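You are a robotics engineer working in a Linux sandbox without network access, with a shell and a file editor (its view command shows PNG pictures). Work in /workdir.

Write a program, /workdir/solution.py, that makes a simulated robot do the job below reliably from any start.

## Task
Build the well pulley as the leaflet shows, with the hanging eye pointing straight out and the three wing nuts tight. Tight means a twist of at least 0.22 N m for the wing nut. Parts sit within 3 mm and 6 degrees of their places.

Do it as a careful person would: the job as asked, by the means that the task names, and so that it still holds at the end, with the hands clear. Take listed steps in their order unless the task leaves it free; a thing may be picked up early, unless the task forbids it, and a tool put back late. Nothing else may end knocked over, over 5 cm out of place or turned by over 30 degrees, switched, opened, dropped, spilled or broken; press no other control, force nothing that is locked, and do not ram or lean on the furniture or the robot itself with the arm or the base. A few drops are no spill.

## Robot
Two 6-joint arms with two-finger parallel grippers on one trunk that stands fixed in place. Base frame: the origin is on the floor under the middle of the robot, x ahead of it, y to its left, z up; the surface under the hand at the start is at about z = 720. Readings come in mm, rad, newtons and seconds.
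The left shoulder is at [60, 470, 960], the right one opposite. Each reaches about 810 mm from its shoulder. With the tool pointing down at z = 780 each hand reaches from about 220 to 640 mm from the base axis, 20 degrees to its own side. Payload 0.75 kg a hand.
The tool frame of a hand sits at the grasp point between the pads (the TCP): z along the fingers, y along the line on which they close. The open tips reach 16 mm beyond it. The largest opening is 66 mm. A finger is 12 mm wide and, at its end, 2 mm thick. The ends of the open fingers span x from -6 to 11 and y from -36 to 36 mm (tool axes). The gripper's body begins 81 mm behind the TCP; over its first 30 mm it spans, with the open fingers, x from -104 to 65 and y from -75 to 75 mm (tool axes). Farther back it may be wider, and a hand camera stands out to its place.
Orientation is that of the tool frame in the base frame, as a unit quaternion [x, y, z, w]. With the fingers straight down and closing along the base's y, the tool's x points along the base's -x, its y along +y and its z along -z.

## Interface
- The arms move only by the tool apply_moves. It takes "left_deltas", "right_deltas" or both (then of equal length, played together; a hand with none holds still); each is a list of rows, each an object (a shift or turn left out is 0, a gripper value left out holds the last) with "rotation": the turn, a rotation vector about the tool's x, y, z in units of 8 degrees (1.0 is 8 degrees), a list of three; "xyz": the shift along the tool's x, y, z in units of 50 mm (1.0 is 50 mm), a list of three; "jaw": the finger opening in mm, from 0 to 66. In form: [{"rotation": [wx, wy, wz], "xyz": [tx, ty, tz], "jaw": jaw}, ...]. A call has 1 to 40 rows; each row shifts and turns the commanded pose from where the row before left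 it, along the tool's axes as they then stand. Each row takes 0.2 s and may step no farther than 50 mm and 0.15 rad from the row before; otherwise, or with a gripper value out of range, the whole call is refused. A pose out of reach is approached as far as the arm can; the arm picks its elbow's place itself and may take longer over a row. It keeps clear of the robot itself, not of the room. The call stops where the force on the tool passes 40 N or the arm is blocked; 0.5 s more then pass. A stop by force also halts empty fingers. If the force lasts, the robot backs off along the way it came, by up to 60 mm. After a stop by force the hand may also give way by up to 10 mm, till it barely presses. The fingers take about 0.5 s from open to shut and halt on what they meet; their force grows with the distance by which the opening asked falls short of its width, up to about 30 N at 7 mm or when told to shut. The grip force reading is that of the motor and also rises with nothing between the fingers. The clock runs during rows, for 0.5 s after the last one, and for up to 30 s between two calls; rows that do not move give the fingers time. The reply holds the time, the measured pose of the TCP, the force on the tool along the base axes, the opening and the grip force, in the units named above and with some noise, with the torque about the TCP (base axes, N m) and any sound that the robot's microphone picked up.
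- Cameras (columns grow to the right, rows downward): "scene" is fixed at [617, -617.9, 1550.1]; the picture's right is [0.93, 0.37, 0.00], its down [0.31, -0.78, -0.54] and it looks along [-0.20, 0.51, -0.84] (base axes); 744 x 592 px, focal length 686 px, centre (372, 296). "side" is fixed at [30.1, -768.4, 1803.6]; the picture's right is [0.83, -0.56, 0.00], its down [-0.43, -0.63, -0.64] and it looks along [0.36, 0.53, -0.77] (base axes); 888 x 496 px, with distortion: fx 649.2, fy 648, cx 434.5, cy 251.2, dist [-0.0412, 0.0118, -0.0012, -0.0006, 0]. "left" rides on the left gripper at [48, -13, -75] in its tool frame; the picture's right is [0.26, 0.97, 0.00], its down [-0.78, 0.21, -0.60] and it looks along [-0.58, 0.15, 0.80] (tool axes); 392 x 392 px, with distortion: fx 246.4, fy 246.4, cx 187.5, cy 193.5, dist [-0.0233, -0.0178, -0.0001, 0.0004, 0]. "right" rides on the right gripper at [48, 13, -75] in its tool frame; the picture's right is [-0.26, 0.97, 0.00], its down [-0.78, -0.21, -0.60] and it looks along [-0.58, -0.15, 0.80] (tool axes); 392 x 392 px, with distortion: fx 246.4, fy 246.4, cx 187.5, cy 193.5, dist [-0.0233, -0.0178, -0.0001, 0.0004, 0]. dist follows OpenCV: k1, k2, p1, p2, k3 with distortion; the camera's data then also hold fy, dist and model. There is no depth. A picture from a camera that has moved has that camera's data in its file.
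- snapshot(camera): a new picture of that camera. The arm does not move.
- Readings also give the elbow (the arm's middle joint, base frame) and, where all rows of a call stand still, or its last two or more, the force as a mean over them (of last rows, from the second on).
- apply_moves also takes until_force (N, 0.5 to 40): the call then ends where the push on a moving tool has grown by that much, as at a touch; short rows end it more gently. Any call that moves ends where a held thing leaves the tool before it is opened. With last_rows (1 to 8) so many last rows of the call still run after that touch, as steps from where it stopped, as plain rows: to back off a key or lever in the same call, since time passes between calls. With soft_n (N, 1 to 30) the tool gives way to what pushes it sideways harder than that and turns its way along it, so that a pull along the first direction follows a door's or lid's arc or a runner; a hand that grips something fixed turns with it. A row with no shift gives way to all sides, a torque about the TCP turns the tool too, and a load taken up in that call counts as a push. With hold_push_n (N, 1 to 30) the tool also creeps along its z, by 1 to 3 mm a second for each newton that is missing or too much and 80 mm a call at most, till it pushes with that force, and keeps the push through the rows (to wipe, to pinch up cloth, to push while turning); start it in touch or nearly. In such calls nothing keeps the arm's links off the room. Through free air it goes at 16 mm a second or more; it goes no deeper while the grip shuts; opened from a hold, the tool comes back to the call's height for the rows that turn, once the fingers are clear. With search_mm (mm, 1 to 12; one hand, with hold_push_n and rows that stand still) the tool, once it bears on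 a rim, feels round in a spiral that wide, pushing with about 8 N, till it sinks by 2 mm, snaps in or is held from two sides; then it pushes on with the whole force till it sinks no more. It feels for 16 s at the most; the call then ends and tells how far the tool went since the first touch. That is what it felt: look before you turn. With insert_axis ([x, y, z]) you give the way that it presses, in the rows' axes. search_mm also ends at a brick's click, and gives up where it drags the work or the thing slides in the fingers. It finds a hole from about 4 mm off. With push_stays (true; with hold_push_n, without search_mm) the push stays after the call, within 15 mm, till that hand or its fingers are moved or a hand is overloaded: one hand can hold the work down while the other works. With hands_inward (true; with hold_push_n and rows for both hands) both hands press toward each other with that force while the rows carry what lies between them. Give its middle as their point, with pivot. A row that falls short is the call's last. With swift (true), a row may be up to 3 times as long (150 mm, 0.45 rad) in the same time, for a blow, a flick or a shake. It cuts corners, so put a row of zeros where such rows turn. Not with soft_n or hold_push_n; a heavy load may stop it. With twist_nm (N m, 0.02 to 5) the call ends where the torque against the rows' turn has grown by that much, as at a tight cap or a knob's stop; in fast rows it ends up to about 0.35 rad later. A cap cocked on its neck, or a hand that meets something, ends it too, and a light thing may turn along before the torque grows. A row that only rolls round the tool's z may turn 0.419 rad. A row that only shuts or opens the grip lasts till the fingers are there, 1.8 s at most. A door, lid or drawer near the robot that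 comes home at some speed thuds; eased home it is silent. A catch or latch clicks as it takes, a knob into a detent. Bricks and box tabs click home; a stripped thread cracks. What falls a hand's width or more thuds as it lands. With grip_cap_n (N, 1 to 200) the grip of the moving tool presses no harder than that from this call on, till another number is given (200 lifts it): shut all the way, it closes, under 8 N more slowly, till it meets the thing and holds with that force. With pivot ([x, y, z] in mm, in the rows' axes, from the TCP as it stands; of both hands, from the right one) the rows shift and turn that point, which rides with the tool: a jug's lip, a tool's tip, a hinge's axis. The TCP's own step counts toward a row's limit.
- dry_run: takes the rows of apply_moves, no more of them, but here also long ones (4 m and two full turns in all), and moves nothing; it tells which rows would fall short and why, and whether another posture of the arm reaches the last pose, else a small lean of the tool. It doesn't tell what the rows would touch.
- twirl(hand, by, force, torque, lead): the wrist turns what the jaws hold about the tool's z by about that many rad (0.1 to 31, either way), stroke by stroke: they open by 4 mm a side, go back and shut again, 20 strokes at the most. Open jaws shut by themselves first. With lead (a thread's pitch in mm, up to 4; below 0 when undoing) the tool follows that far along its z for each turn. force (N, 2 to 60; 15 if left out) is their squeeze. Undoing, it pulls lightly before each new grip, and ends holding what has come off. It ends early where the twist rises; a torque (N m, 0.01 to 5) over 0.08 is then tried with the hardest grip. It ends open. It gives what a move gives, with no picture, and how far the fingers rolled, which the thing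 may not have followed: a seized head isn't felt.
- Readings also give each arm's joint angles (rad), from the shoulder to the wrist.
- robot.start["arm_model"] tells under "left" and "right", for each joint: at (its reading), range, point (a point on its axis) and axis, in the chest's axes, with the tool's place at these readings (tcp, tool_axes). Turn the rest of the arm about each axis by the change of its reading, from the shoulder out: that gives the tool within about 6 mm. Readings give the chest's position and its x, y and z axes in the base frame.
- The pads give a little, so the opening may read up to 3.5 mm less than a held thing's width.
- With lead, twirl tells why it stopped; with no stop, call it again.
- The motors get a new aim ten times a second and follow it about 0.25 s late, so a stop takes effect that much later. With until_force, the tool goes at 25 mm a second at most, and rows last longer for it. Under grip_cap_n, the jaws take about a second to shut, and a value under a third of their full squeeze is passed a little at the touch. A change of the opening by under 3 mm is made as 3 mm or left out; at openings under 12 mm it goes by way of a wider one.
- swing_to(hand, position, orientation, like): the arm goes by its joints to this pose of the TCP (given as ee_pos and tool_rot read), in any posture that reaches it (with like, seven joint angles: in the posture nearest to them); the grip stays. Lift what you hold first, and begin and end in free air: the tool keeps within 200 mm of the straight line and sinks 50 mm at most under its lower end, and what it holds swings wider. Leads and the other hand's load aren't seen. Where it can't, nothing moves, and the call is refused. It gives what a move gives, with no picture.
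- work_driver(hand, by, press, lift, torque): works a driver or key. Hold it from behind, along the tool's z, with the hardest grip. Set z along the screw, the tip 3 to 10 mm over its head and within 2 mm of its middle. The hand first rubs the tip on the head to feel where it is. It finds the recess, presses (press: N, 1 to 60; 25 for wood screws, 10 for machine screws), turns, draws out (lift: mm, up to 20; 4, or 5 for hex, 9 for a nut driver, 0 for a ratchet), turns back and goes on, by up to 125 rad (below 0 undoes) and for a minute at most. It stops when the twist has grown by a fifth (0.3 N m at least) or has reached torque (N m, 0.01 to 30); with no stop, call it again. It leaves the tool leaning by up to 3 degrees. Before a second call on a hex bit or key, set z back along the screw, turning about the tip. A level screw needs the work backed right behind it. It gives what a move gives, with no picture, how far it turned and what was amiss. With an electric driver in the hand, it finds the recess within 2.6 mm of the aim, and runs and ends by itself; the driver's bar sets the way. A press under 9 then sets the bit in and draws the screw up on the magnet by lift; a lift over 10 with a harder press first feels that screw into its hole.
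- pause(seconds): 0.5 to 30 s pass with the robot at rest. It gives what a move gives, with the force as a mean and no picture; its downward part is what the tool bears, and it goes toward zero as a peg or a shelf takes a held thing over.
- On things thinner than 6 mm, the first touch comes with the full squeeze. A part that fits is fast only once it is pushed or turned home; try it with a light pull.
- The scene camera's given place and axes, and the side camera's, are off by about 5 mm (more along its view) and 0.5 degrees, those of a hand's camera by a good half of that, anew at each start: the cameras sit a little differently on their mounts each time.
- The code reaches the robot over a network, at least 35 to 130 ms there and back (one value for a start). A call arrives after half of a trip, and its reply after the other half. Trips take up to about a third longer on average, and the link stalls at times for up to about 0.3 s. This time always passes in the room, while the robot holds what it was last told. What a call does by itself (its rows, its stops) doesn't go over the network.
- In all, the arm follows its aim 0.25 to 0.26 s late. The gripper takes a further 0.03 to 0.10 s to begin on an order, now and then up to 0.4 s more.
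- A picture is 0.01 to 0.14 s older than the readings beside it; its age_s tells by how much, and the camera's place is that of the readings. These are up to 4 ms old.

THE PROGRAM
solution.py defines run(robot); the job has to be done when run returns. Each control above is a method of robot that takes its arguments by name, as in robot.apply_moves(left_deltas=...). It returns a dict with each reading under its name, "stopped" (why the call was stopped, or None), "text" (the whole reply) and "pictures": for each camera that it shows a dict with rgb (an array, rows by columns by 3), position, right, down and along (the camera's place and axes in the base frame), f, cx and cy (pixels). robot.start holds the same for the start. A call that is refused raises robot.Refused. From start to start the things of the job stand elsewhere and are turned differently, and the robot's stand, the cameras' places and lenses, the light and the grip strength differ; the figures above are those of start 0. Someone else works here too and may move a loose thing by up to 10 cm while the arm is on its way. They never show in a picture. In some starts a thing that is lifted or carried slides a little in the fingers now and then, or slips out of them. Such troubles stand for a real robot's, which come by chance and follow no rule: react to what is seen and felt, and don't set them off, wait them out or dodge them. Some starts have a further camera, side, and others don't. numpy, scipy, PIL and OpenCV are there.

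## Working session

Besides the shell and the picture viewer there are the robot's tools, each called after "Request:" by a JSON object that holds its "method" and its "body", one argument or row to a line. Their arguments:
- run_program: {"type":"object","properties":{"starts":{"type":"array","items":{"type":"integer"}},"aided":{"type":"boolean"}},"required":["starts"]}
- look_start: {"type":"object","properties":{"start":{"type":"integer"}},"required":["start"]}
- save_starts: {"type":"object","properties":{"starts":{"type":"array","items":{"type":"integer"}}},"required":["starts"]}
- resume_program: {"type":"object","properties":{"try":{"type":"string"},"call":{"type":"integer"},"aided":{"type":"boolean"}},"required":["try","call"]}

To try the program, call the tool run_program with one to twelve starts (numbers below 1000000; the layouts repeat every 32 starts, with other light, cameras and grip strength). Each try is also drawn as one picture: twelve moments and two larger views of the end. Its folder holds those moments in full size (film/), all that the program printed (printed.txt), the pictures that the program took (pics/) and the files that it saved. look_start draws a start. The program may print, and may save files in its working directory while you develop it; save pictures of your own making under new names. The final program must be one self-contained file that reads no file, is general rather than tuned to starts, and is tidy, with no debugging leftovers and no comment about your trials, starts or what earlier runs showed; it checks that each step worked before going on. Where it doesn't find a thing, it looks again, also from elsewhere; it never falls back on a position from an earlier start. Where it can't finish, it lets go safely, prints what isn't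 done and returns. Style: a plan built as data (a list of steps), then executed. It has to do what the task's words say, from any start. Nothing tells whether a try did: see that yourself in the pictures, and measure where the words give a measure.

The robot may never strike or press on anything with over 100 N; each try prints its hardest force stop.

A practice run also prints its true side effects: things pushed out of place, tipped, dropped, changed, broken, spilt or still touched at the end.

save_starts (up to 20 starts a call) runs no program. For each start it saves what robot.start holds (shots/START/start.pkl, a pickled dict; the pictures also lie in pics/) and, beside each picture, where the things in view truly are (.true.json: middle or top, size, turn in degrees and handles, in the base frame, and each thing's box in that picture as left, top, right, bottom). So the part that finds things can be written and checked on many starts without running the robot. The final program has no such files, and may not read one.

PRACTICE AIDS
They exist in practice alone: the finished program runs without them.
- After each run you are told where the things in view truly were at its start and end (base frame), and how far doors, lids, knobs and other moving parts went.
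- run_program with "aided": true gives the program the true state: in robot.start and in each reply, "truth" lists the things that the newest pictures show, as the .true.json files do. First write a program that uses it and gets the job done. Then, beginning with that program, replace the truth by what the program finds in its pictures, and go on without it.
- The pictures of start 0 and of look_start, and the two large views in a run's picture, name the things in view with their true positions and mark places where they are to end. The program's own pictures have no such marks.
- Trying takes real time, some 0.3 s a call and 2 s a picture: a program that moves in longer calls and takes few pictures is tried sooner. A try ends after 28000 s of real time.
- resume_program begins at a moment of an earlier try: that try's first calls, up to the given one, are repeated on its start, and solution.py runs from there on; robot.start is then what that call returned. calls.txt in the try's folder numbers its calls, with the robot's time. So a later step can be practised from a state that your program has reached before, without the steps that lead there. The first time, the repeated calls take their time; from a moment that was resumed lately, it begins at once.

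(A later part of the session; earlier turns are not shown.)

```bash
cd /workdir; cat src/p3*.py
```

```text
# ------------------------------------------------------------------------------------------------------ pictures

BINS = 8


def ramp(value, none, full):
    return np.clip((value - none) / (full - none), 0, 1)


# How well a colour (lightness, warmth, redness) suits a material.
TINTS = {
    "wood": lambda light, warm, red: ramp(warm, 0.35, 0.55) * ramp(2 * red - warm, 0.35, 0.1),
    "rubber": lambda light, warm, red: ramp(light, 1.42, 1.25) * ramp(warm, 0.3, 0.15),
    "red": lambda light, warm, red: ramp(2 * red - warm, 0.1, 0.35),
    "brass": lambda light, warm, red: ramp(warm, 0.8, 1.1) * ramp(warm - 2 * red, 0, 0.3),
    "black": lambda light, warm, red: ramp(light, 1.35, 1.05) * ramp(warm, 0.6, 0.4),
    "pale": lambda light, warm, red: ramp(light, 1.15, 1.4) * ramp(warm, 0.45, 0.25),
    "grey": lambda light, warm, red: ramp(light, 0.75, 0.95) * ramp(warm, 0.65, 0.4),
}


def camera_pose(picture):
    u, _, v = np.linalg.svd(np.array([picture["right"], picture["down"], picture["along"]], float).T)
    return Pose(vec(*picture["position"]), u @ v)


def sample(image, pixels, how=cv2.INTER_LINEAR):
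    """The image's values at a rows x columns x 2 array of pixel positions; zero outside."""
    return cv2.remap(image, pixels.astype(np.float32), None, how)


class View:
    """A picture, with the state of the arms when it was taken."""

    def __init__(self, name, picture, joints, jaws):
        self.name, self.joints, self.jaws = name, joints, jaws
        self.pose = camera_pose(picture)
        self.f = vec(picture["f"], picture.get("fy", picture["f"]))
        self.middle = vec(picture["cx"], picture["cy"]) - 0.5
        self.dist = vec(*picture.get("dist", np.zeros(5)))
        self.rgb = np.asarray(picture["rgb"])[..., :3]
        smooth = cv2.GaussianBlur(self.rgb.astype(np.float32), (0, 0), 0.8)
        logs = np.log(smooth + 14)
        # Lightness, warmth and redness; the last two hardly change in a shadow.
        self.colour = np.dstack([np.sqrt(smooth.mean(2) + 12) / 8, 1.2 * (logs[..., 0] - logs[..., 2]),
                                 1.2 * (logs[..., 0] - logs[..., 1])])
        self.free = np.zeros(self.rgb.shape[:2], np.uint8)
        self.free[2:-2, 2:-2] = 1
        self.gain = np.ones_like(self.colour)
        self._ridges = self._lit = None

    def light_up(self):
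        """Has faint steps of lightness count as edges wherever all is dark, as on the mat."""
        bright = ramp(self.colour[..., 0], 1.2, 1.4).astype(np.float32)
        dark = (1 - cv2.dilate(bright, np.ones((5, 5)))) * ramp(cv2.blur(bright, (41, 41)), 0.45, 0.25)
        self.gain, self._ridges = (1 + dark[..., None] * vec(1.4, -0.5, -0.5)).astype(np.float32), None

    def lit(self):
        """A copy of the view that is lit up."""
        if self._lit is None:
            self._lit = copy(self)
            self._lit.light_up()
        self._lit.pose = self.pose
        return self._lit

    def pixels(self, points):
        local = self.pose.into(points)
        xy = local[..., :2] / np.maximum(local[..., 2:], 1e-2)
        r2 = np.minimum((xy * xy).sum(-1, keepdims=True), 1.6)
        k1, k2, p1, p2, k3 = self.dist
        slant = 2 * (xy @ vec(p2, p1))[..., None]
        return self.f * (xy * (1 + r2 * (k1 + r2 * (k2 + r2 * k3)) + slant) + r2 * vec(p2, p1)) + self.middle

    def gradients(self, points):
        """How column and row change with the place of each point: n x 2 x 3."""
        local = self.pose.into(points)
        g = np.zeros((len(points), 2, 3))
        g[:, 0, 0] = g[:, 1, 1] = 1
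        g[:, :, 2] = -local[:, :2] / local[:, 2:]
        return (g * self.f[:, None] / local[:, 2, None, None]) @ self.pose.R.T

    def shows(self, points):
        """Which points lie in the picture, and not behind the hand's own fingers."""
        u = np.rint(np.clip(self.pixels(points), 0, vec(*self.free.shape[::-1]) - 1)).astype(int)
        return (self.free[u[..., 1], u[..., 0]] > 0) & (self.pose.into(points)[..., 2] > 20)

    def ridges(self):
        """How strong an edge of each direction is at each pixel, from 0 to 1."""
        if self._ridges is None:
            gx, gy = (self.gain * cv2.Sobel(self.colour, -1, *order, scale=1 / 8) for order in ((1, 0), (0, 1)))
            xx, xy, yy = (gx * gx).sum(2), (gx * gy).sum(2), (gy * gy).sum(2)
            total = xx + yy + 1e-9
            strength = np.clip((np.sqrt(total) - 0.012) / 0.05, 0, 1)
            self._ridges = np.array([
                strength * ((xx * c * c + 2 * xy * c * s + yy * s * s) / total) ** 3
                for c, s, _ in map(level, np.arange(BINS) * np.pi / BINS)], np.float32)
        return self._ridges

    def edge_support(self, pixels, normals):
        """The strength of an edge with each normal at pixel positions (... x n x 2)."""
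        height, width = self.free.shape
        bins = np.rint(np.arctan2(normals[:, 1], normals[:, 0]) * BINS / np.pi).astype(int) % BINS
        column = np.clip(pixels[..., 0] + 0.5, 0, width - 1).astype(int)
        row = np.clip(pixels[..., 1] + 0.5, 0, height - 1).astype(int)
        return self.ridges()[bins, row, column]

    def tint(self, material):
        return TINTS[material](*np.moveaxis(self.colour, 2, 0))

    def wood_edges(self, pixels, normals, reach):
        """How far along each outward normal the wood ends for good, and how clearly."""
        steps = np.arange(-reach - 8, reach + 8) + 0.5
        grid = pixels[:, None] + steps[:, None] * normals[:, None]
        wood, free = sample(self.tint("wood"), grid), sample(self.free, grid, 0) > 0
        means = np.lib.stride_tricks.sliding_window_view((wood - 0.5) * free, 8, 1).mean(2)
        beyond = np.cumsum((wood * free)[:, ::-1], 1)[:, ::-1]
        drops = means[:, :-8] - means[:, 8:] - 0.2 * np.c_[beyond[:, 16:], 0 * beyond[:, 0]]
        return drops.argmax(1) - reach, ramp(drops.max(1), 0.5, 0.75), np.zeros(len(pixels))

    def nearest_edges(self, pixels, normals, reach):
        """How far along each normal the nearest clear edge lies, how clear it is, and its step in lightness."""
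        steps = np.arange(-reach - 1, reach + 1.01, 0.5)
        grid = pixels[:, None] + steps[:, None] * normals[:, None]
        sideways = (normals[:, ::-1] * (-1, 1))[:, None]
        profile = sum(sample(self.colour, grid + k * sideways) for k in (-1, 0, 1)) / 3
        slopes = (profile[:, 2:] - profile[:, :-2]) * sample(self.gain, grid[:, 1:-1])
        size, steps = norm(slopes, axis=2), steps[1:-1]
        inner = size[:, 1:-1]
        peaks = (inner > size[:, 2:]) & (inner >= size[:, :-2]) & (sample(self.free, grid[:, 2:-2], 0) > 0)
        scores = peaks * np.sqrt(np.minimum(inner, 0.15)) * np.exp(-0.5 * (steps[1:-1] / (0.8 * reach)) ** 2)
        i, j = np.arange(len(pixels)), scores.argmax(1) + 1
        before, at, after = size[i, j - 1], size[i, j], size[i, j + 1]
        offsets = steps[j] + np.clip(0.25 * (before - after) / np.minimum(before - 2 * at + after, -1e-9), -0.5, 0.5)
        return offsets, np.clip((at - 0.015) / 0.05, 0, 1) * (scores.max(1) > 0), slopes[i, j, 0]


@dataclass
class Edges:
    """The outline of one thing in one picture."""
    points: np.ndarray
    pixels: np.ndarray
    normals: np.ndarray
    gradients: np.ndarray
    outer: np.ndarray
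    weights: np.ndarray


def edges_in(view, shape, pose, hiders=()):
    """The edges of a shape that a view should show; hiders are (shape, pose) pairs that may be in the way."""
    points, tangents, outward, lengths = shape.outline(pose.into(view.pose.p))
    points = pose.out(points)
    keep = view.shows(points)
    for other, where in hiders:
        if keep.any():
            keep[keep] = ~other.hides(where.into(points[keep]), where.into(view.pose.p), 0.6)
    points = points[keep]
    gradients = view.gradients(points)
    along = np.einsum("nij,nj->ni", gradients, tangents[keep] @ pose.R.T)
    normals = unit(along)[:, ::-1] * (-1, 1)
    side = np.einsum("ni,nij,nj->n", normals, gradients, outward[keep] @ pose.R.T)
    normals[side < 0] *= -1
    return Edges(points, view.pixels(points), normals, gradients, side != 0, norm(along, axis=1) * lengths[keep])


def edge_share(scenes, shape, pose):
    """How much of a shape's outline lies on edges in some (view, hiders) pairs."""
    outlines = [(view, edges_in(view, shape, pose, hiders)) for view, hiders in scenes]
    found = sum(view.edge_support(edges.pixels, edges.normals) @ edges.weights for view, edges in outlines)
    return found / (40 + sum(edges.weights.sum() for _, edges in outlines))


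# --------------------------------------------------------------------------------------------------- the tracker

class Thing:
    """Something in the room. Its pose is kept in the axes of its holder: a hand, another thing or none."""

    def __init__(self, kind, slot):
        self.kind, self.shape, self.slot = kind, SHAPES[kind], slot
        self.pose = None
        self.holder = None
        self.origin = None     # the pose from which it was last taken
        self.lost_at = None    # where it was last known to be, while it is missing
        self.tries = 0
        self.support = 0.0     # the share of its outline that the last pictures bore out
        self.shown = 0.0       # the length of that outline in pixels
        self.dark = kind in ("sleeve", "eye")
        self.least_support = 0.2 if kind == "nut" else 0.3     # a bright nut has faint edges


@dataclass
class Misfit:
    """How far the edges of a thing lie off in a picture; columns @ states is how that changes with the filter's state."""
    thing: Thing
    edges: Edges
    offsets: np.ndarray
    clarity: np.ndarray
    weights: np.ndarray
    columns: np.ndarray
    states: np.ndarray


def twist_about_origin(centre):
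    """Turns a shift and a turn about a centre into the same motion about the origin."""
    return np.block([[np.eye(3), skew(centre)], [np.zeros((3, 3)), np.eye(3)]])


class Tracker:
    """An iterated Kalman filter over the errors of the arms and the poses of the things."""

    CORRELATION = 25.0     # edge pixels that count as one measurement
    EDGE_NOISE = 0.4
    SWELL = 0.8            # by how many pixels a thing may look too large or too small, as its background has it

    def __init__(self, arms, kinds):
        self.arms = arms
        width = len(Arm.SPREAD)
        self.arm_slots = {name: slice(i * width, (i + 1) * width) for i, name in enumerate(arms)}
        # Blur makes light areas look larger, by an amount of each camera's own.
        self.glow_slots = {name: 2 * width + i for i, name in enumerate(arms)}
        self.glow = dict.fromkeys(arms, 0.0)
        first = 2 * width + 2
        self.things = [Thing(kind, slice(first + 6 * i, first + 6 * i + 6)) for i, kind in enumerate(kinds)]
        self.cov = np.diag(np.r_[Arm.SPREAD, Arm.SPREAD, 0.4, 0.4, np.ones(6 * len(kinds))] ** 2)
        # Over the table, an arm's errors add up to only some millimetres at the fingertips.
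        for name, arm in arms.items():
            tool, twists = self._tool_twists(name, arm.inverse(Pose(vec(450, 0.75 * arm.shoulder[1], TABLE + 60), DOWN)))
            for row, noise in zip(twist_about_origin(-tool.p)[:3] @ twists, (2.5, 3.5, 3.5)):
                self._take_in(row, 0.0, noise)

    def _take_in(self, row, surprise, noise):
        """One measurement: how it changes with the state, by how much it differs from what was expected, and its noise."""
        gain = self.cov @ row / (row @ self.cov @ row + noise ** 2)
        self.cov = self.cov - np.outer(gain, row @ self.cov)
        self._apply(gain * surprise)

    def touch(self, thing, ground, joints, height):
        """Takes in that a thing's foot has come to bear at a height in the axes of another thing."""
        (pose, twists), (frame, others) = (self._thing_twists(each, joints) for each in (thing, ground))
        row = frame.axis @ twist_about_origin(-pose.p)[:3] @ (twists - others)
        self._take_in(row, np.clip(height - frame.into(pose.p)[2], -3, 3), 0.6)

    def known(self):
        return [thing for thing in self.things if thing.pose is not None and getattr(thing.holder, "pose", 0) is not None]

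    def pose_of(self, thing, joints):
        holder = thing.holder
        if holder is None:
            return thing.pose
        return (holder.true(joints[holder.name]) if isinstance(holder, Arm) else self.pose_of(holder, joints)) @ thing.pose

    def put(self, thing, pose, spread, holder=None, seen_by=None):
        """Starts a thing's estimate afresh; spread holds the doubts in its three shifts and three turns.

        A loose thing also shares the errors of the view that it was seen by.
        """
        thing.pose, thing.holder = pose, holder
        shared = np.zeros((6, len(self.cov)))
        if seen_by is not None:
            shared = twist_about_origin(-pose.out(thing.shape.centre)) @ self.aim(seen_by) * (vec(*spread) > 0.002)[:, None]
        self.cov[thing.slot, :] = shared @ self.cov
        self.cov[:, thing.slot] = self.cov[thing.slot, :].T
        self.cov[thing.slot, thing.slot] = shared @ self.cov @ shared.T + np.diag(vec(*spread) ** 2)

    def state(self):
        return ([arm.errors.copy() for arm in self.arms.values()], dict(self.glow), self.cov.copy(),
                [(thing.pose, thing.support, thing.shown) for thing in self.things])

    def restore(self, state):
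        errors, glow, cov, fits = state
        self.glow, self.cov = dict(glow), cov.copy()
        for arm, saved in zip(self.arms.values(), errors):
            arm.errors = saved.copy()
        for thing, fit in zip(self.things, fits):
            thing.pose, thing.support, thing.shown = fit

    def doubt(self, thing, spread, riders=()):
        """Allows for a thing to have moved by about so much, and some others along with it."""
        moves = np.zeros((len(self.cov), 6))
        for each in (thing, *riders):
            moves[each.slot] = twist_about_origin(thing.pose.out(thing.shape.centre) - each.pose.out(each.shape.centre))
        self.cov += moves * vec(*spread) ** 2 @ moves.T

    def arm_moved(self, name, travel):
        """What was learnt about the arm's error at one place fades with the way that it has gone (mm)."""
        keep = np.exp(-travel / 80)
        first = self.arm_slots[name].start
        rest = slice(first + Arm.REST.start, first + Arm.REST.stop)
        self.arms[name].errors[Arm.REST] *= keep
        self.cov[rest, :] *= keep
        self.cov[:, rest] *= keep
        self.cov[rest, rest] += np.diag(Arm.SPREAD[Arm.REST] ** 2) * (1 - keep * keep)

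    def _tool_twists(self, name, q):
        tool, columns = self.arms[name].true(q, twists=True)
        twists = np.zeros((6, len(self.cov)))
        first = self.arm_slots[name].start
        twists[:, first:first + columns.shape[1]] = twist_about_origin(tool.p) @ columns
        return tool, twists

    def aim(self, view):
        """Puts a hand's view where its camera truly is; returns how that changes with the filter's state."""
        tool, twists = self._tool_twists(view.name, view.joints[view.name])
        view.pose = tool @ self.arms[view.name].true_mount()
        last = self.arm_slots[view.name].stop
        twists[:, last - 6:last] = twist_about_origin(view.pose.p) @ np.kron(np.eye(2), tool.R)
        return twists

    def _thing_twists(self, thing, joints):
        holder = thing.holder
        if holder is None:
            frame, twists = flat(Z * 0), np.zeros((6, len(self.cov)))
        elif isinstance(holder, Arm):
            frame, twists = self._tool_twists(holder.name, joints[holder.name])
        else:
            frame, twists = self._thing_twists(holder, joints)
        pose = frame @ thing.pose
        twists[:, thing.slot] = twist_about_origin(pose.out(thing.shape.centre)) @ np.kron(np.eye(2), frame.R)
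        return pose, twists

    def _apply(self, change):
        for name, arm in self.arms.items():
            arm.errors += change[self.arm_slots[name]]
            self.glow[name] += change[self.glow_slots[name]]
        for thing in self.known():
            twist = change[thing.slot]
            thing.pose = thing.pose.turned(rot(twist[3:]), thing.pose.out(thing.shape.centre)).shifted(twist[:3])

    def fingers(self, name, view):
        tool = self.arms[name].true(view.joints[name])
        return [(shape, tool.shifted(tool.R[:, 1] * side * view.jaws[name] / 2)) for side, shape in FINGERS.items()]

    def mask_fingers(self, view):
        self.aim(view)
        covered = np.zeros_like(view.free)
        for shape, pose in self.fingers(view.name, view):
            for solid in shape.solids:
                points = np.linspace(solid[:, None], solid[None], 9).reshape(-1, 3)
                points = pose.out(points)
                points = points[view.pose.into(points)[:, 2] > 4]
                if len(points):
                    outline = cv2.convexHull(np.clip(view.pixels(points), -3000, 3000).astype(np.int32))
                    cv2.fillConvexPoly(covered, outline, 1)
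        dark = cv2.morphologyEx((view.colour[..., 0] < 1.05).astype(np.uint8), cv2.MORPH_OPEN, np.ones((3, 3)))
        covered |= cv2.dilate(covered, np.ones((11, 11))) & dark
        view.free &= 1 - cv2.dilate(covered, np.ones((5, 5)))

    def hiders(self, view, but=None):
        pairs = [(thing.shape, self.pose_of(thing, view.joints)) for thing in self.known() if thing is not but]
        return pairs + [pair for name in self.arms if name != view.name for pair in self.fingers(name, view)]

    def _outlines(self, views, things):
        """For each view and thing: the edges, and how they move with the filter's state."""
        found = []
        for view in views:
            camera = self.aim(view)
            hiders = self.hiders(view)
            own = {id(thing): i for i, thing in enumerate(self.known())}
            for thing in things:
                pose, twists = self._thing_twists(thing, view.joints)
                centre = view.pose.into(pose.out(thing.shape.centre))
                if norm(centre) - thing.shape.radius > 380 or centre[2] + thing.shape.radius < 0.6 * norm(centre):
                    continue
                others = [pair for i, pair in enumerate(hiders) if i != own[id(thing)]]
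                edges = edges_in(view, thing.shape, pose, others)
                if edges.weights.sum() > 25:
                    found.append((view.lit() if thing.dark and thing.holder is None else view, thing, edges, twists - camera))
        return found

    @staticmethod
    def _pixel_twists(edges):
        """How each edge point moves in the picture with a motion about the origin: n x 2 x 6."""
        return np.concatenate([edges.gradients, cross(edges.points[:, None], edges.gradients)], axis=2)

    def _search(self, outlines):
        """The change of state that lays the outlines best on edges, along the three most doubtful directions."""
        values, vectors = np.linalg.eigh(self.cov)
        root = vectors * np.sqrt(np.maximum(values, 0))
        picked = [np.arange(len(edges.points))[::1 + len(edges.points) // 90] for _, _, edges, _ in outlines]
        moves = [self._pixel_twists(edges)[i] @ (twists @ root) for (_, _, edges, twists), i in zip(outlines, picked)]
        across = np.vstack([np.einsum("ni,nik->nk", edges.normals[i], move)
                            for (_, _, edges, _), i, move in zip(outlines, picked, moves)])
        squares, directions = np.linalg.eigh(across.T @ across / len(across))
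        sizes, directions = np.sqrt(np.abs(squares[::-1])), directions.T[::-1]
        if sizes[0] < 0.9:
            return np.zeros(len(root)), sizes[0]
        counts = np.clip(np.ceil(sizes[:3] * 2.8 / 1.2), 0, (16, 14, 6)).astype(int)
        grid = np.stack(np.meshgrid(*[np.linspace(-2.8, 2.8, 2 * n + 1) * (n > 0) for n in counts]), -1).reshape(-1, 3)
        grid = grid[norm(grid, axis=1) < 3.3]
        scores = np.zeros(len(grid))
        for (view, _, edges, _), i, move in zip(outlines, picked, moves):
            pixels = edges.pixels[i] + np.einsum("nik,gk->gni", move @ directions[:3].T, grid)
            scores += view.edge_support(pixels, edges.normals[i]).mean(1) * np.sqrt(edges.weights.sum())
        best = grid[np.argmax(scores * np.exp(-0.01 * (grid ** 2).sum(1)))]
        return root @ (best @ directions[:3]), sizes[0]

    def _measure(self, outlines, reach):
        """The misfits of outlines against the edges within so many pixels of them."""
        rows = []
        for view, thing, edges, twists in outlines:
            if reach > 8:
                offsets, clarity, lighter = view.wood_edges(edges.pixels, edges.normals, reach)
                clarity *= edges.outer
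            else:
                offsets, clarity, lighter = view.nearest_edges(edges.pixels, edges.normals, reach)
            weights = edges.weights / self.CORRELATION / self.EDGE_NOISE ** 2
            pairs = cKDTree(edges.pixels).query_pairs(3.5, output_type="ndarray")
            apart = np.abs(((edges.pixels[pairs[:, 0]] - edges.pixels[pairs[:, 1]]) * edges.normals[pairs[:, 0]]).sum(1))
            weights[np.unique(pairs[apart > 1.2])] *= 0.25
            glow = -np.clip(lighter / 0.12, -1, 1)
            columns = np.c_[np.einsum("ni,nik->nk", edges.normals, self._pixel_twists(edges)), glow]
            states = np.vstack([twists, np.eye(1, len(self.cov), self.glow_slots[view.name])])
            rows.append(Misfit(thing, edges, offsets - glow * self.glow[view.name], clarity, weights, columns, states))
        return rows

    def update(self, views, things=None, rough=False):
        """Fits things (all known ones, unless named) to pictures. One that the pictures don't bear out is left.

        A rough fit, of the boards alone, may begin far off and goes by their colour at first.
        """
        things = [thing for thing in (self.known() if things is None else things) if thing.kind != "leaflet"]
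        for thing in things:
            thing.support = thing.shown = 0.0
        while things:
            saved = self.state()
            self.cov = self._fit(views, things, rough)
            doubted = [thing for thing in things if thing.shown > 0 and thing.support < thing.least_support]
            if not doubted:
                break
            verdicts = [(thing.support, thing.shown) for thing in doubted]
            self.restore(saved)
            for thing, verdict in zip(doubted, verdicts):
                thing.support, thing.shown = verdict
            things = [thing for thing in things if thing not in doubted]
        for view in views:
            self.aim(view)

    def _fit(self, views, things, rough):
        outlines = self._outlines(views, things)
        if not outlines:
            return self.cov
        total, doubt = (np.zeros(len(self.cov)), 5) if rough else self._search(outlines)
        self._apply(total)
        for reach in [45, 30, 20, 12] * rough + [8, 6] * bool(doubt > 6) + [5, 4] * bool(doubt > 2) + [3, 2, 2]:
            rows = self._measure(self._outlines(views, things), reach)
            change, misses = np.zeros(len(total)), [row.offsets for row in rows]
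            for _ in range(4):
                information, pull, swells = np.zeros_like(self.cov), np.zeros(len(total)), []
                for row, miss in zip(rows, misses):
                    trust = row.weights * row.clarity / (1 + (miss / (0.4 * reach)) ** 2) ** 2 * (2 / reach) ** 2
                    outer = trust * row.edges.outer
                    swells.append(outer / (outer.sum() + self.SWELL ** -2))
                    weighted = row.columns.T * trust - np.outer(outer @ row.columns, swells[-1])
                    information += row.states.T @ (weighted @ row.columns) @ row.states
                    pull += row.states.T @ (weighted @ row.offsets)
                cov = np.linalg.solve(np.eye(len(total)) + self.cov @ information, self.cov)
                change = cov @ (pull + information @ total) - total
                misses = [row.offsets - row.columns @ (row.states @ change) for row in rows]
                misses = [miss - row.edges.outer * (swell @ miss) for row, miss, swell in zip(rows, misses, swells)]
            self._apply(change)
            total = total + change
        for thing in things:
            fits = [(row.edges.weights, row.clarity * (np.abs(miss) < 1.2)) for row, miss in zip(rows, misses) if row.thing is thing]
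            thing.shown = sum(lengths.sum() for lengths, _ in fits)
            thing.support = sum(lengths @ good for lengths, good in fits) / max(thing.shown, 1)
        return (cov + cov.T) / 2
```

```bash
cd /workdir; cat src/p5*.py
```

```text
# ------------------------------------------------------------------------------------------------------ planning

PAD = vec(3, 0, 11)     # the point of the tool at which things are held
TIP = vec(3, 0, 16)     # and that with which the shut fingers press
SPARE = 13.0            # how much wider than a thing the fingers are opened
SPINS = stack([flat(Z * 0, a) for a in np.arange(24) * 15 * DEG])


class Room:
    """What a hand has to keep clear of: the table and some (shape, pose) pairs; and poses that have served it ill."""

    def __init__(self, pairs, shunned=()):
        self.pairs, self.shunned = pairs, shunned
        self.cloud = np.vstack([Z * 0] + [pose.out(shape.cloud) for shape, pose in pairs])

    CELL, CORNER, CELLS = 2.0, vec(150, -850), (400, 850)

    def _cells(self, points):
        cells = np.rint((points[..., :2] - self.CORNER) / self.CELL).astype(int)
        return tuple(np.clip(cells[..., i], 0, self.CELLS[i] - 1) for i in (0, 1))

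    @cached_property
    def relief(self):
        """The height of the room over a grid on the table."""
        relief = np.full(self.CELLS, TABLE)
        for shape, pose in self.pairs:
            for solid, planes in zip(shape.solids, shape.planes_by_solid):
                window = tuple(slice(cells.min(), cells.max() + 1) for cells in self._cells(pose.out(solid)))
                places = np.moveaxis(np.mgrid[window], 0, -1) * self.CELL + self.CORNER - pose.p[:2]
                normals = planes[:, :3] @ pose.R.T
                upward = normals[:, 2] > 0
                limits = -(places @ normals[:, :2].T + planes[:, 3]) / (normals[:, 2] + np.where(upward, 1e-6, -1e-6))
                top, bottom = limits[..., upward].min(-1), limits[..., ~upward].max(-1)
                relief[window] = np.maximum(relief[window], np.where(top > bottom, top + pose.p[2], 0))
        return relief

    def height(self, points):
        return self.relief[self._cells(points)]

    def misgivings(self, tools):
        return sum(1.5 * np.exp(-((tools.p - pose.p) ** 2).sum(1) / 400 - ((tools.R - pose.R) ** 2).sum((1, 2)) / 0.3)
                   for pose in self.shunned)

    def rough_costs(self, hand, tools, grip, rise):
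        """The costs of many poses of a hand that may stay a little higher; infinite also well inside the relief."""
        misgivings, tools = self.misgivings(tools), tools.shifted(Z * rise)
        costs = pose_costs(hand, tools) + misgivings
        some = np.flatnonzero(np.isfinite(costs))
        fingers = [shape.cloud[::9] + Y * side * grip.openings[1] / 2 for side, shape in FINGERS.items()]
        for probes, least in ((np.vstack(fingers), -4), (BODY.cloud[::4], 3)):
            points = probes @ tools.R[some].transpose(0, 2, 1) + tools.p[some, None]
            fits = (points[..., 2] - self.height(points)).min(1, initial=np.inf) > least
            costs[some[~fits]], some = np.inf, some[fits]
        return costs

    def gap(self, shape, pose, far=30.0):
        """The least distance of a shape from the room, up to far."""
        points, centre = pose.out(shape.cloud), pose.out(shape.centre)
        gap = min(far, points[:, 2].min() - TABLE)
        for other, where in self.pairs:
            near = norm(points - where.out(other.centre), axis=1) < other.radius + gap
            if near.any():
                gap = min(gap, other.distance(where.into(points[near])).min())
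        near = (((self.cloud - centre) ** 2).sum(1) < (shape.radius + gap) ** 2) & (self.cloud[:, 2] > points[:, 2].min() - gap)
        return min(gap, shape.distance(pose.into(self.cloud[near])).min()) if near.any() else gap

    def finger_gap(self, tool, *openings, far=8.0):
        return min(self.gap(shape, tool.shifted(tool.R[:, 1] * side * opening / 2), far)
                   for side, shape in FINGERS.items() for opening in openings)

    def crowding(self, tool, openings):
        """How little room the hand has at a pose: zero for plenty, infinite where it would touch."""
        body = self.gap(BODY, tool, 20)
        if body < 3.5 or self.finger_gap(tool.shifted(Z * 1.5), *openings) < 1:
            return np.inf
        return (20 - body) / 16 + (6 - self.finger_gap(tool.shifted(Z * 5), *openings, far=6)) / 4


@dataclass
class Grip:
    """A way to hold a thing: the tool's pose in the thing's axes, and the width between the fingers."""
    tool: Pose
    width: float
    cost: float = 0.0
    leeway: float = 3.0     # how much higher it still holds

    @property
    def openings(self):
        return self.width, min(self.width + SPARE, 66)


def grips_at(kind, height, width, reach, azimuths=(0,), cost=0.0, leeway=3.0):
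    """Grips across a thing's axis, swung about the closing line by up to reach degrees from straight above."""
    own = Room([(SHAPES[kind], flat(Z * 1000))])
    turns = [hand_axes((azimuth + 90) * DEG, swing_by * DEG) for azimuth in azimuths for swing_by in range(-reach, reach + 1, 6)]
    grips = [Grip(Pose(Z * height - R @ PAD, R), width, cost, leeway) for R in turns]
    return [grip for grip in grips if own.finger_gap(grip.tool.shifted(Z * 1000), width + 4, far=1) > 0.3]


def grips_by_ends(length, azimuths=(0,), sides=(1,), cost=1.0):
    """Grips along a thing's axis."""
    turns = [rot(Z * azimuth * DEG) @ np.array([side * X, side * Z, -Y]).T for azimuth in azimuths for side in sides]
    return [Grip(Pose(Z * length / 2 - R @ PAD, R), length, cost) for R in turns]


def likes(kind):
    """The motions that leave a thing of this kind looking as it did."""
    flip = Pose(Z * SHAPES[kind].corners[:, 2].max(), rot(X * np.pi))
    spins = SPINS[::{"eye": 24, "studded strap": 24, "nut": 12, "drilled strap": 12, "wheel": 6}.get(kind, 1)]
    if kind in ("nut", "studded strap"):
        return spins
    flipped = flip @ spins
    return Pose(np.vstack([spins.p, flipped.p]), np.vstack([spins.R, flipped.R]))


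ROUND_ABOUT = range(0, 360, 30)
GRIPS = {
    "studded strap": grips_at("studded strap", 38, 8, 42, ROUND_ABOUT),
    "drilled strap": grips_at("drilled strap", 2.5, 44, 48, (90,)),
    "washer": grips_at("washer", 2.5, 28, 48),
    "bush": grips_at("bush", 19.5, 16, 90) + grips_by_ends(27),
    "sleeve": grips_at("sleeve", 27, 16, 90) + grips_at("sleeve", 17.5, 16, 90, cost=1.0) + grips_by_ends(35),
    "wheel": grips_at("wheel", 23, 30, 42, range(0, 90, 15)),
    "eye": grips_at("eye", 28.5, 21, 60, ROUND_ABOUT),
    "nut": (grips_at("nut", 14, 39, 180, leeway=4.5) + grips_at("nut", 10, 39, 150, cost=2.0)
            + grips_at("nut", 7, 15, 48, (90,), cost=1.5) + grips_by_ends(9.5, range(-24, 25, 12), (1, -1), 2.0)),
}


@dataclass
class Reach:
    """A pose of a thing that a hand can serve: which one of those offered, how far above it, and the cost."""
    cost: float
    index: int
    rise: float


def cheapest(costs, judge, limit=np.inf, patience=25):
    """The best of some candidates with these least costs; judge(index) gives the further cost and the rise."""
    best = None
    for index in np.argsort(costs)[:patience]:
        if not costs[index] < limit:
            break
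        further, rise = judge(index)
        if costs[index] + further < limit:
            best = Reach(costs[index] + further, index, rise)
            limit = best.cost - 0.05
    return best


def pose_costs(hand, tools):
    """The cost of each pose, as far as the arm alone tells it; the closing line should lie level."""
    lean = np.abs(tools.R[:, 2, 1])
    return (np.maximum(hand.strain(tools), hand.strain(tools.shifted(Z * 25)))
            + np.where((lean < 0.65) & (tools.axis[:, 2] < -0.45), (lean / 0.3) ** 2, np.inf))


def least_tilts(hand, points):
    """How far the fingers have to point away from the shoulder for their tips to reach each point."""
    tilts, length = np.arange(0, 61, 1) * DEG, hand.palm + 16
    offsets = (points - hand.shoulder)[..., None, :]
    wrists = np.hypot(norm(offsets[..., :2], axis=-1) - length * np.sin(tilts), offsets[..., 2] + length * np.cos(tilts))
    reach = np.abs(hand.upper + hand.fore * np.exp(1j * np.maximum(0.66 - 0.55 * tilts, 0.46)))
    return tilts[np.minimum((np.minimum.accumulate(wrists - reach, -1) > 0).sum(-1), len(tilts) - 1)]


def upright_tool(hand, place, yaw, point, roll):
    """The most upright pose with a point of the tool at a place and its x along yaw or against it.

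    Of the two, it is the one at which the wrist is nearer to a roll.
    """
    lean = rot(cross(level(heading(place - hand.shoulder)), Z) * least_tilts(hand, place))
    tools = [Pose(place - R @ point, R) for R in (lean @ hand_axes(yaw), lean @ hand_axes(yaw + np.pi))]
    return min(tools, key=lambda tool: abs(hand.solve(tool)[5] - roll))


def plan_taking(hand, room, grip, poses, limit=np.inf):
    """At which of a thing's like poses a grip takes it best. Close over a surface, the fingers stay a little higher."""
    tools = poses @ grip.tool

    def judge(index):
        rise = np.clip(0.3 - room.finger_gap(tools[index], *grip.openings, far=1), 0, grip.leeway)
        return rise / 4 + room.crowding(tools[index].shifted(Z * rise), grip.openings), rise

    return cheapest(room.rough_costs(hand, tools, grip, 2), judge, limit)


@dataclass
class Goals:
    """Poses in which a thing may be left, with their costs, and how far above them it may be let go."""
    poses: Pose
    costs: np.ndarray
    fall: float = 0.0


def plan_leaving(hand, room, grip, goals, limit=np.inf):
    """In which of the goals a grip leaves a thing best, and how far above it the fingers have to open."""
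    tools = goals.poses @ grip.tool

    def judge(index):
        rises = np.r_[0:min(goals.fall, 5):1.5, 6:goals.fall:4, goals.fall]
        best = room.crowding(tools[index].shifted(Z * goals.fall), grip.openings) + goals.fall / 20, goals.fall
        for rise in rises[:-1]:
            tool = tools[index].shifted(Z * rise)
            if np.isfinite(best[0]) and rise / 20 < best[0] and np.isfinite(hand.strain(tool)):
                best = min(best, (room.crowding(tool, grip.openings) + rise / 20, rise))
        return best

    return cheapest(room.rough_costs(hand, tools, grip, goals.fall) + goals.costs, judge, limit)


@dataclass
class Transfer:
    """How a hand can take a thing to one of some goals; its grip holds for the thing's pose as it is tracked."""
    cost: float
    hand: Hand
    like: Pose
    grip: Grip
    rise: float


def plan_transfer(hands, room, kind, pose, goals, limit):
    """The best way to take a thing from a pose to a goal with one grip, or None."""
    alike = likes(kind)
    poses = pose @ alike
    options = [(grip.cost + pose_costs(hand, poses @ grip.tool).min(), hand, grip) for hand in hands for grip in GRIPS[kind]]
    best = None
    for least, hand, grip in sorted(options, key=lambda option: option[0]):
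        if least >= limit:
            break
        least_leave = (pose_costs(hand, goals.poses.shifted(Z * goals.fall) @ grip.tool) + goals.costs).min(initial=np.inf)
        take = least + least_leave < limit and plan_taking(hand, room, grip, poses, limit - grip.cost - least_leave)
        leave = take and plan_leaving(hand, room, grip, goals, limit - grip.cost - take.cost)
        if leave:
            best = Transfer(grip.cost + take.cost + leave.cost, hand, alike[take.index], grip, take.rise)
            limit = best.cost - 0.05
    return best


def onward_costs(hands, room, kind, poses, goals):
    """For many poses of a thing that lies on its side, about what it costs at least to take it on from there to some goals."""
    alike, costs = likes(kind), np.full(len(poses.p), np.inf)
    alike = alike[np.abs(alike.R[:, 0, 0]) > 0.99]
    for hand in hands:
        for grip in GRIPS[kind]:
            leave = grip.cost + (room.rough_costs(hand, goals.poses @ grip.tool, grip, goals.fall) + goals.costs).min(initial=np.inf)
            for like in alike if np.isfinite(leave) else ():
                some = np.flatnonzero(costs > leave)
                costs[some] = np.minimum(costs[some], leave + room.rough_costs(hand, poses[some] @ like @ grip.tool, grip, 2))
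    return costs


def free_spots(room, grounds, radius):
    """Points with level, free ground about them, on some grounds that are given by a top corner and a pose."""
    around = np.array([Z * 0] + [level(a) * r for r in np.arange(radius + 6, 0, -4) for a in np.arange(0, 6.28, 4 / r)])
    under = np.array([level(a) * 17 for a in np.arange(8) * np.pi / 4])
    spots = []
    for (x, y, z), pose in grounds:
        for spot in pose.out(np.array([(a, b, z) for a in np.arange(20 - x, x, 20) for b in np.arange(20 - y, y, 20)])):
            if room.height(spot + around).max() < spot[2] + 1.5 and room.height(spot + under).min() > spot[2] - 1.5:
                spots.append(spot)
    return np.array(spots).reshape(-1, 3)


def goals_at(spots, kind, tilts):
    """The poses of a thing on spots, turned any way and tilted about its x; tilts maps degrees to costs."""
    shape = SHAPES[kind]
    R = np.vstack([SPINS.R @ rot(X * tilt * DEG) for tilt in tilts])
    offsets = -R @ shape.centre - np.outer((R[:, 2] @ (shape.corners - shape.centre).T).min(1), Z)
    poses = Pose((spots[:, None] + offsets).reshape(-1, 3), np.tile(R, (len(spots), 1, 1)))
    return Goals(poses, np.tile(np.repeat(vec(*tilts.values()), len(SPINS.p)), len(spots)), 1.5)


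OUTLOOKS = np.array([hand_axes(yaw * DEG, tilt * DEG) for yaw in range(0, 360, 20) for tilt in (-30, -15, 0, 15)])


def plan_look(hands, room, point, distance, sights):
    """A hand and a pose from which it sees a point, as far as can be from some earlier lines of sight."""
    def option(hand):
        sight = OUTLOOKS @ hand.mount.R @ unit(vec(0, -0.2, 1))
        tools = Pose(point - sight * distance - OUTLOOKS @ hand.mount.p, OUTLOOKS)
        alike = sum(np.exp(-((sight - earlier) ** 2).sum(1) / 0.25) for earlier in sights)
        effort = np.abs((hand.inverse(tools) - hand.q) * vec(1, 1, 1, 0.3, 0.3, 0.15)).max(1)

        def judge(index):
            eye, tool = point - sight[index] * distance, tools[index]
            blocked = sum(shape.hides(pose.into(point[None]), pose.into(eye), 4)[0] for shape, pose in room.pairs)
            cramped = room.gap(BODY, tool) < 20 or room.finger_gap(tool, 66, far=20) < 15
            return np.inf if cramped else 3.0 * blocked, 0

        reach = cheapest(hand.strain(tools) + room.misgivings(tools) + 3 * alike + 0.5 * effort, judge, patience=60)
        return (reach.cost, hand, tools[reach.index], sight[reach.index]) if reach else (np.inf, None, None, None)

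    return min(map(option, hands), key=lambda found: found[0])[1:]


def plan_way(hand, room, goal, load=None, clearance=22, pace=26):
    """A path of the joints to goal that arches over the room. The load is the held (shape, pose in the tool)."""
    def gap(q):
        tool = hand.true(q)
        gaps = [room.gap(BODY, tool), room.finger_gap(tool, hand.width, far=30)]
        return min(gaps + [room.gap(load[0], tool @ load[1])] if load else gaps)

    def path(arch, shares):
        height = np.clip(np.minimum(shares, 1 - shares) / 0.25, 0, 1) * (arch > 0)
        along = shares if arch == 0 else np.clip((shares - 0.1) / 0.8, 0, 1)
        return hand.q + np.outer(along, goal - hand.q) - np.outer(np.sin(height * np.pi / 2), vec(0, arch, 0, 0, 0, 0))

    length = np.abs((goal - hand.q) * vec(550, 550, 450, 220, 220, 190)).max()
    ends, best = (gap(hand.q), gap(goal)), None
    for arch in (0, 0.03, 0.07, 0.15, 0.25, 0.4, 0.6):
        steps = (length + 1100 * arch) / pace
        shares = np.linspace(0, 1, int(steps * 1.3) + 3)[1:-1]
        from_ends = steps * pace / 3 * np.c_[shares, 1 - shares]
        needed = np.minimum(clearance, (np.array(ends) - 2 + from_ends / 2).min(1))
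        lack = max(need - gap(q) for need, q in zip(needed, path(arch, shares)))
        if best is None or lack < best[0] - 2:
            best = lack, path(arch, eased(steps))
        if lack <= 0:
            break
    if best[0] > 16:
        raise Trouble(f"the {hand.name} hand finds no free way")
    return best[1]
```

```bash
cd /workdir; cat src/p6*.py
```

```text
# ------------------------------------------------------------------------------------------------------- finding

@dataclass(frozen=True)
class Looks:
    """A part's material, and how it comes to rest: turns about its x and y and the period of its yaw, in degrees."""
    tint: str
    rests: tuple


LOOKS = {
    "studded strap": Looks("pale", ((0, 0, 180),)),
    "drilled strap": Looks("pale", ((0, 0, 180),)),
    "wheel": Looks("red", ((0, 0, 90), (12, 0, 360))),
    "eye": Looks("black", ((0, 5, 360), (0, 19, 360), (90, -15, 360))),
    "washer": Looks("pale", ((0, 0, 1),)),
    "bush": Looks("brass", ((0, 0, 1), (90, 0, 180))),
    "sleeve": Looks("black", ((0, 0, 1), (90, 0, 180))),
    "nut": Looks("grey", ((0, 0, 180), (85, 0, 360), (117, 0, 360), (148, 0, 360), (175, 0, 180))),
}
BLENDS = {"pale": 1.0, "grey": 0.6}     # how far a material may look like the table about it
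GROUNDS = {"mat": "rubber", "parts board": "wood", "wheel board": "wood"}
# The red wheels on the leaflet: across it, up along it, half width and half height.
PRINTED_WHEELS = [(152, 239, 28, 18), (-152, 120, 33, 19), (-59, 133, 25, 18), (43, 130, 24, 18), (146, 125, 23, 13),
                  (-112, 52, 34, 24), (87, 76, 26, 10), (87, 28, 26, 10)]


def turns(vectors):
    """The rotation matrices of many rotation vectors."""
    angles = norm(vectors, axis=1)[:, None, None]
    K = cross(np.eye(3), unit(vectors)[:, None])
    return np.eye(3) + np.sin(angles) * K + (1 - np.cos(angles)) * K @ K


def spread_directions(count):
    heights = 1 - (2 * np.arange(count) + 1) / count
    return np.array([level(2.39996 * i) * np.sqrt(1 - h * h) + Z * h for i, h in enumerate(heights)])


def climb(judge, pose, centre, steps, rounds=7):
    """Improves a pose by trying ever smaller changes to it; judge scores a stack of poses."""
    random = np.random.default_rng(0)
    for shrink in 0.75 ** np.arange(rounds):
        twists = random.normal(size=(120, 6)) * vec(*steps) * shrink
        R = turns(twists[:, 3:]) @ pose.R
        scores = judge(Pose(pose.out(centre) + twists[:, :3] - R @ centre, R))
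        twist = twists[np.argsort(scores)[-10:]].mean(0)
        pose = pose.turned(rot(twist[3:]), pose.out(centre)).shifted(twist[:3])
    return pose


class Overhead(View):
    """A view as if its camera had looked straight down. Its layers hold the evidence for edges and materials."""

    HEIGHT = TABLE + 10

    def __init__(self, view, cell, corner, size, grounds, lit):
        eye = view.pose.p
        rise = eye[2] - self.HEIGHT
        xs, ys = (corner[i] + cell * np.arange(size[i]) for i in (0, 1))
        ground = np.dstack([*np.meshgrid(xs, ys[::-1]), np.full(size[::-1], self.HEIGHT)])
        super().__init__(view.name, {
            "rgb": sample(view.rgb, view.pixels(ground)), "position": eye, "right": X, "down": -Y, "along": -Z,
            "f": rise / cell, "cx": (eye[0] - xs[0]) / cell + 0.5, "cy": (ys[-1] - eye[1]) / cell + 0.5}, None, None)
        slant = norm(ground - eye, axis=2) / rise
        self.free &= view.shows(ground) & (slant < 1.9)
        self.weight = cv2.erode(self.free, np.ones((3, 3))) * np.minimum(1, 1.6 / slant ** 2)
        self.tints = {material: self.tint(material) for material in TINTS}
        if lit:
            self.light_up()
        for corners in grounds:
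            self._mute(corners)
        clutter = cv2.blur(self.ridges().mean(0), (15, 15))
        coded = np.clip(self.colour * 80 + 40, 0, 255).astype(np.uint8)
        stands_out = ramp(norm(coded - cv2.medianBlur(coded, int(30 / cell) * 2 + 1).astype(np.float32), axis=2), 6, 14)
        materials = [tint * (1 - (1 - stands_out) * (1 - BLENDS.get(material, 0))) - 0.6 for material, tint in self.tints.items()]
        self.layers = np.rint(100 * self.weight * np.array([*(self.ridges() - 0.15 - clutter), *materials])).astype(np.int8)
        self._ridges = self.colour = self.gain = None

    def cover(self, shape, pose):
        """Takes away the evidence that a known thing accounts for."""
        covered = np.zeros_like(self.free)
        for solid in shape.solids:
            corners = pose.out(solid)
            corners[:, 2] = np.minimum(corners[:, 2], self.pose.p[2] - 20)
            cv2.fillConvexPoly(covered, cv2.convexHull(np.rint(self.pixels(corners)).astype(np.int32)), 1)
        covered = cv2.dilate(covered, np.ones((3, 3))) > 0
        self.layers[:, covered] = -12 * self.weight[covered]
        for tint in self.tints.values():
            tint[covered] = 0

    def _mute(self, corners):
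        """Takes away the edges of the mat or a board, but not those that cross them."""
        corners, ridges = np.rint(self.pixels(corners)).astype(np.int32), self.ridges()
        muted = np.zeros_like(ridges)
        for outline in (cv2.convexHull(corners)[:, 0], cv2.convexHull(corners[1::2].copy())[:, 0]):
            for a, b in zip(outline, np.roll(outline, 1, 0)):
                band = cv2.line(np.zeros_like(self.free), a.tolist(), b.tolist(), 1, 3) > 0
                muted[:, band] = np.cos(np.arange(BINS)[:, None] * np.pi / BINS - heading(b - a) - np.pi / 2) ** 4
        self._ridges = np.minimum(ridges, np.maximum(ridges - muted, 0.2))

    def pixels(self, points):
        offsets = points - self.pose.p
        return offsets[..., :2] * (self.f * (-1, 1)) / offsets[..., 2:] + self.middle


class Sketch:
    """A part's outline from all sides, as a fixed number of points, and some points inside it."""

    SIDES = spread_directions(400)
    POINTS = 56

    def __init__(self, kind):
        self.shape, self.looks = SHAPES[kind], LOOKS[kind]
        self.outlines = np.full((len(self.SIDES), 2, self.POINTS, 3), np.nan)
        inside = np.random.default_rng(0).uniform(self.shape.corners.min(0), self.shape.corners.max(0), (4000, 3))
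        self.core = inside[(self.shape.distance(inside) < -1.2) & (norm(inside[:, :2], axis=1) > 6)][:20]
        self.rests = [rot(Z * yaw) @ rot(Y * pitch * DEG) @ rot(X * tilt * DEG) for tilt, pitch, period in self.looks.rests
                      for yaw in np.arange(0, period * DEG, 4 / self.shape.radius)]
        leans = [rot(vec(x, y, 0) * DEG) for x in (-18, 0, 18) for y in (-18, 0, 18)] if self.shape.radius < 50 else [np.eye(3)]
        self.leanings = [rest @ lean for rest in self.rests for lean in leans]

    def resting(self, turns, levels):
        """The poses, with the centre over the origin, in which the part's lowest point has these heights."""
        R = np.array(turns)
        lowest = (R[:, 2] @ (self.shape.corners - self.shape.centre).T).min(1)
        return Pose(np.vstack([np.outer(TABLE + height - lowest, Z) - R @ self.shape.centre for height in levels]),
                    np.tile(R, (len(levels), 1, 1)))

    def _outlines_from(self, sides):
        for side in np.unique(sides[np.isnan(self.outlines[sides, 0, 0, 0])]):
            points, tangents, outward, lengths = self.shape.outline(self.shape.centre + 300 * self.SIDES[side])
            shares = np.cumsum(lengths * norm(cross(tangents, self.SIDES[side]), axis=1) * (1 + outward.any(1)))
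            picked = np.searchsorted(shares, (np.arange(self.POINTS) + 0.5) / self.POINTS * shares[-1])
            self.outlines[side] = points[picked], points[picked] + tangents[picked]
        return self.outlines[sides]

    def cells(self, overhead, poses):
        """The layer, row and column at which each point of the sketch lies, for a stack of poses."""
        sights = overhead.pose.p - poses.p - poses.R @ self.shape.centre
        outlines = self._outlines_from((np.einsum("kj,kji->ki", sights, poses.R) @ self.SIDES.T).argmax(1))
        onward = poses.R.transpose(0, 2, 1)
        pixels, ahead = (overhead.pixels(outlines[:, i] @ onward + poses.p[:, None]) for i in (0, 1))
        along = ahead - pixels
        bins = np.rint(np.arctan2(along[..., 0], -along[..., 1]) * BINS / np.pi).astype(int) % BINS
        pixels = np.rint(np.hstack([pixels, overhead.pixels(self.core @ onward + poses.p[:, None])])).astype(int)
        tint = np.full((len(bins), len(self.core)), BINS + list(TINTS).index(self.looks.tint))
        return np.hstack([bins, tint]), pixels[..., 1], pixels[..., 0]


SKETCHES = {kind: Sketch(kind) for kind in LOOKS}


@dataclass
class Sighting:
    """A pose at which pictures seem to show a part, and how clearly they do."""
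    pose: Pose
    merit: float


class Search:
    """A search of some views over a rectangle of the table, from corner low to corner high."""

    TILE = 32

    def __init__(self, views, low, high, cell, margin=130, grounds=(), lit=False):
        self.cell, self.low = cell, vec(*low[:2])
        self.tiles = np.ceil((vec(*high[:2]) - self.low) / cell / self.TILE).astype(int)
        self.margin = int(margin / cell)
        self.size = self.tiles * self.TILE + 2 * self.margin
        self.overheads = [Overhead(view, cell, self.low - self.margin * cell, self.size, grounds, lit) for view in views]
        self.taken = []

    def cover(self, shape, pose):
        self.taken.append((shape, pose))
        for overhead in self.overheads:
            overhead.cover(shape, pose)

    def ground(self, column, row):
        return np.r_[self.low + self.cell * (vec(column, self.size[1] - 1 - row) - self.margin), 0]

    def find_ground(self, kind, low_y, high_y):
        """The likeliest pose of the mat or a board between two values of y, and how well the pictures bear it out."""
        tint, size = GROUNDS[kind], np.ptp(SHAPES[kind].corners, axis=0)[:2]
        weights = sum(overhead.weight for overhead in self.overheads)
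        gap = cv2.getStructuringElement(cv2.MORPH_ELLIPSE, (int(30 / self.cell) * 2 + 1,) * 2)
        shares = sum(overhead.weight * (cv2.morphologyEx(overhead.tints[tint], cv2.MORPH_CLOSE, gap) - 0.5)
                     for overhead in self.overheads) / (weights + 0.3)
        steps = np.arange(-int(norm(size) / 2 / self.cell) - 8, int(norm(size) / 2 / self.cell) + 9) * self.cell
        offsets = np.dstack(np.meshgrid(steps, -steps))
        ys = self.ground(0, 0)[1] - self.cell * np.arange(self.size[1])[:, None]
        found = []
        for yaw in np.arange(-135, -44, 3) * DEG:
            beyond = (np.abs(offsets @ rot(Z * yaw)[:2, :2]) - size / 2).max(2)
            kernel = np.where(np.abs(beyond) < 20, -np.sign(beyond), 0.2 * (beyond < 0))
            scores = cv2.filter2D(shares, -1, kernel / np.abs(kernel).sum(), borderType=cv2.BORDER_CONSTANT)
            scores *= (ys > low_y) & (ys < high_y)
            row, column = np.unravel_index(scores.argmax(), scores.shape)
            found.append(Sighting(flat(self.ground(column, row) + Z * TABLE, yaw), 2 * scores[row, column]))
        return max(found, key=lambda sighting: sighting.merit)

    def _lookup(self, sketch, poses):
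        """The summed evidence for each of a stack of poses, and the number of pictures that show it."""
        evidence, witnesses = np.zeros((2, len(poses.p)))
        for overhead in self.overheads:
            layers, rows, columns = sketch.cells(overhead, poses)
            rows, columns = np.clip(rows, 0, self.size[1] - 1), np.clip(columns, 0, self.size[0] - 1)
            evidence += overhead.layers[layers, rows, columns].mean(1) / 100
            witnesses += overhead.weight[rows, columns].mean(1)
        return evidence, witnesses

    def _sweep(self, sketch, poses):
        """For each tile the best of some poses, at the best place in it, with its evidence."""
        half, found = self.TILE // 2, []
        witnesses = cv2.blur(sum(overhead.weight for overhead in self.overheads), (int(sketch.shape.radius / self.cell),) * 2)
        for i, j in np.ndindex(*self.tiles):
            column, row = self.margin + vec(i, j).astype(int) * self.TILE + half
            placed = poses.shifted(self.ground(column, row))
            scores = np.zeros((len(poses.p), self.TILE, self.TILE), np.int32)
            for overhead in self.overheads:
                if overhead.weight[row - half:row + half, column - half:column + half].mean() > 0.1:
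                    windows = np.lib.stride_tricks.sliding_window_view(overhead.layers, (self.TILE,) * 2, (1, 2))
                    layers, rows, columns = sketch.cells(overhead, placed)
                    rows, columns = (np.clip(index - half, 0, limit - 1)
                                     for index, limit in zip((rows, columns), windows.shape[1:]))
                    for point in range(0, layers.shape[1], 8):
                        some = np.s_[:, point:point + 8]
                        scores += windows[layers[some], rows[some], columns[some]].sum(1, dtype=np.int16)
            scores = scores / (1 + witnesses[row - half:row + half, column - half:column + half])
            for top, left in ((0, 0), (0, half), (half, 0), (half, half)):
                quarter = scores[:, top:top + half, left:left + half]
                k, r, c = np.unravel_index(quarter.argmax(), quarter.shape)
                found.append((quarter[k, r, c], placed[k].shifted(vec(left + c - half, half - top - r, 0) * self.cell)))
        return [pose for _, pose in sorted(found, key=lambda each: -each[0])]

    def refine(self, kind, pose, freedom=1):
        sketch = SKETCHES[kind]
        steps = vec(1.2, 1.2, 1.8, *[2 / sketch.shape.radius] * 3) * max(self.cell, 1) * freedom
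        pose = climb(lambda poses: self._lookup(sketch, poses)[0], pose, sketch.shape.centre, steps)
        # A straight edge or a plain patch bears out a shifted pose as well; a part doesn't.
        shifted = pose.shifted(np.array([Z * 0] + [level(a) * 0.35 * sketch.shape.radius for a in np.arange(24) * 15 * DEG]))
        evidence, witnesses = self._lookup(sketch, Pose(shifted.p, np.tile(pose.R, (25, 1, 1))))
        return Sighting(pose, (evidence[0] - 0.6 * max(evidence[1:].max(), 0)) / (witnesses[0] + 1))

    def sightings(self, kind, count, levels, leaning=False, freedom=1):
        """The likeliest poses of a kind of part with its lowest point about so high over the table, best first."""
        sketch, found = SKETCHES[kind], []
        for pose in self._sweep(sketch, sketch.resting(sketch.leanings if leaning else sketch.rests, levels))[:6 * count]:
            if len(found) < count and not overlaps(kind, pose, self.taken + [(sketch.shape, each.pose) for each in found]):
                found.append(self.refine(kind, pose, freedom))
        return sorted(found, key=lambda sighting: -sighting.merit)


def overlaps(kind, pose, pairs):
    """Whether a part at a pose would take up the place of one of some (shape, pose) pairs."""
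    own, core = SHAPES[kind], pose.out(SKETCHES[kind].core)
    return any((shape.distance(where.into(core)) < 1.5).mean() > 0.3
               or shape is own and norm((where.out(own.centre) - pose.out(own.centre))[:2]) < 0.6 * min(own.radius, 25)
               for shape, where in pairs)


def find_leaflet(views):
    """The pose of the leaflet, from the red wheels printed on it, and how well the pictures bear it out."""
    rings = [(u + scale * a * np.cos(turn), w + scale * b * np.sin(turn), sign) for scale, sign in ((0.65, 1), (1.7, -1))
             for u, w, a, b in PRINTED_WHEELS for turn in np.arange(6) * np.pi / 3]
    across, up, signs = np.array(rings).T
    points = np.outer(across, X) + np.outer(up, vec(0, np.sin(30 * DEG), np.cos(30 * DEG)))
    reds = [cv2.GaussianBlur(view.tint("red") * view.free, (0, 0), 2) for view in views]

    def judge(poses):
        placed = points @ poses.R.transpose(0, 2, 1) + poses.p[:, None]
        return sum(sample(red, view.pixels(placed)) @ signs for view, red in zip(views, reds)) * 2 / len(points)

    poses = stack([flat((x, y, TABLE), yaw * DEG) for x in range(480, 760, 10) for y in range(-230, 260, 12)
                   for yaw in range(-110, -60, 10)])
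    pose = climb(judge, poses[judge(poses).argmax()], Z * 0, (8, 8, 0, 0, 0, 0.07), 10)
    return Sighting(pose, judge(pose[None])[0])
```

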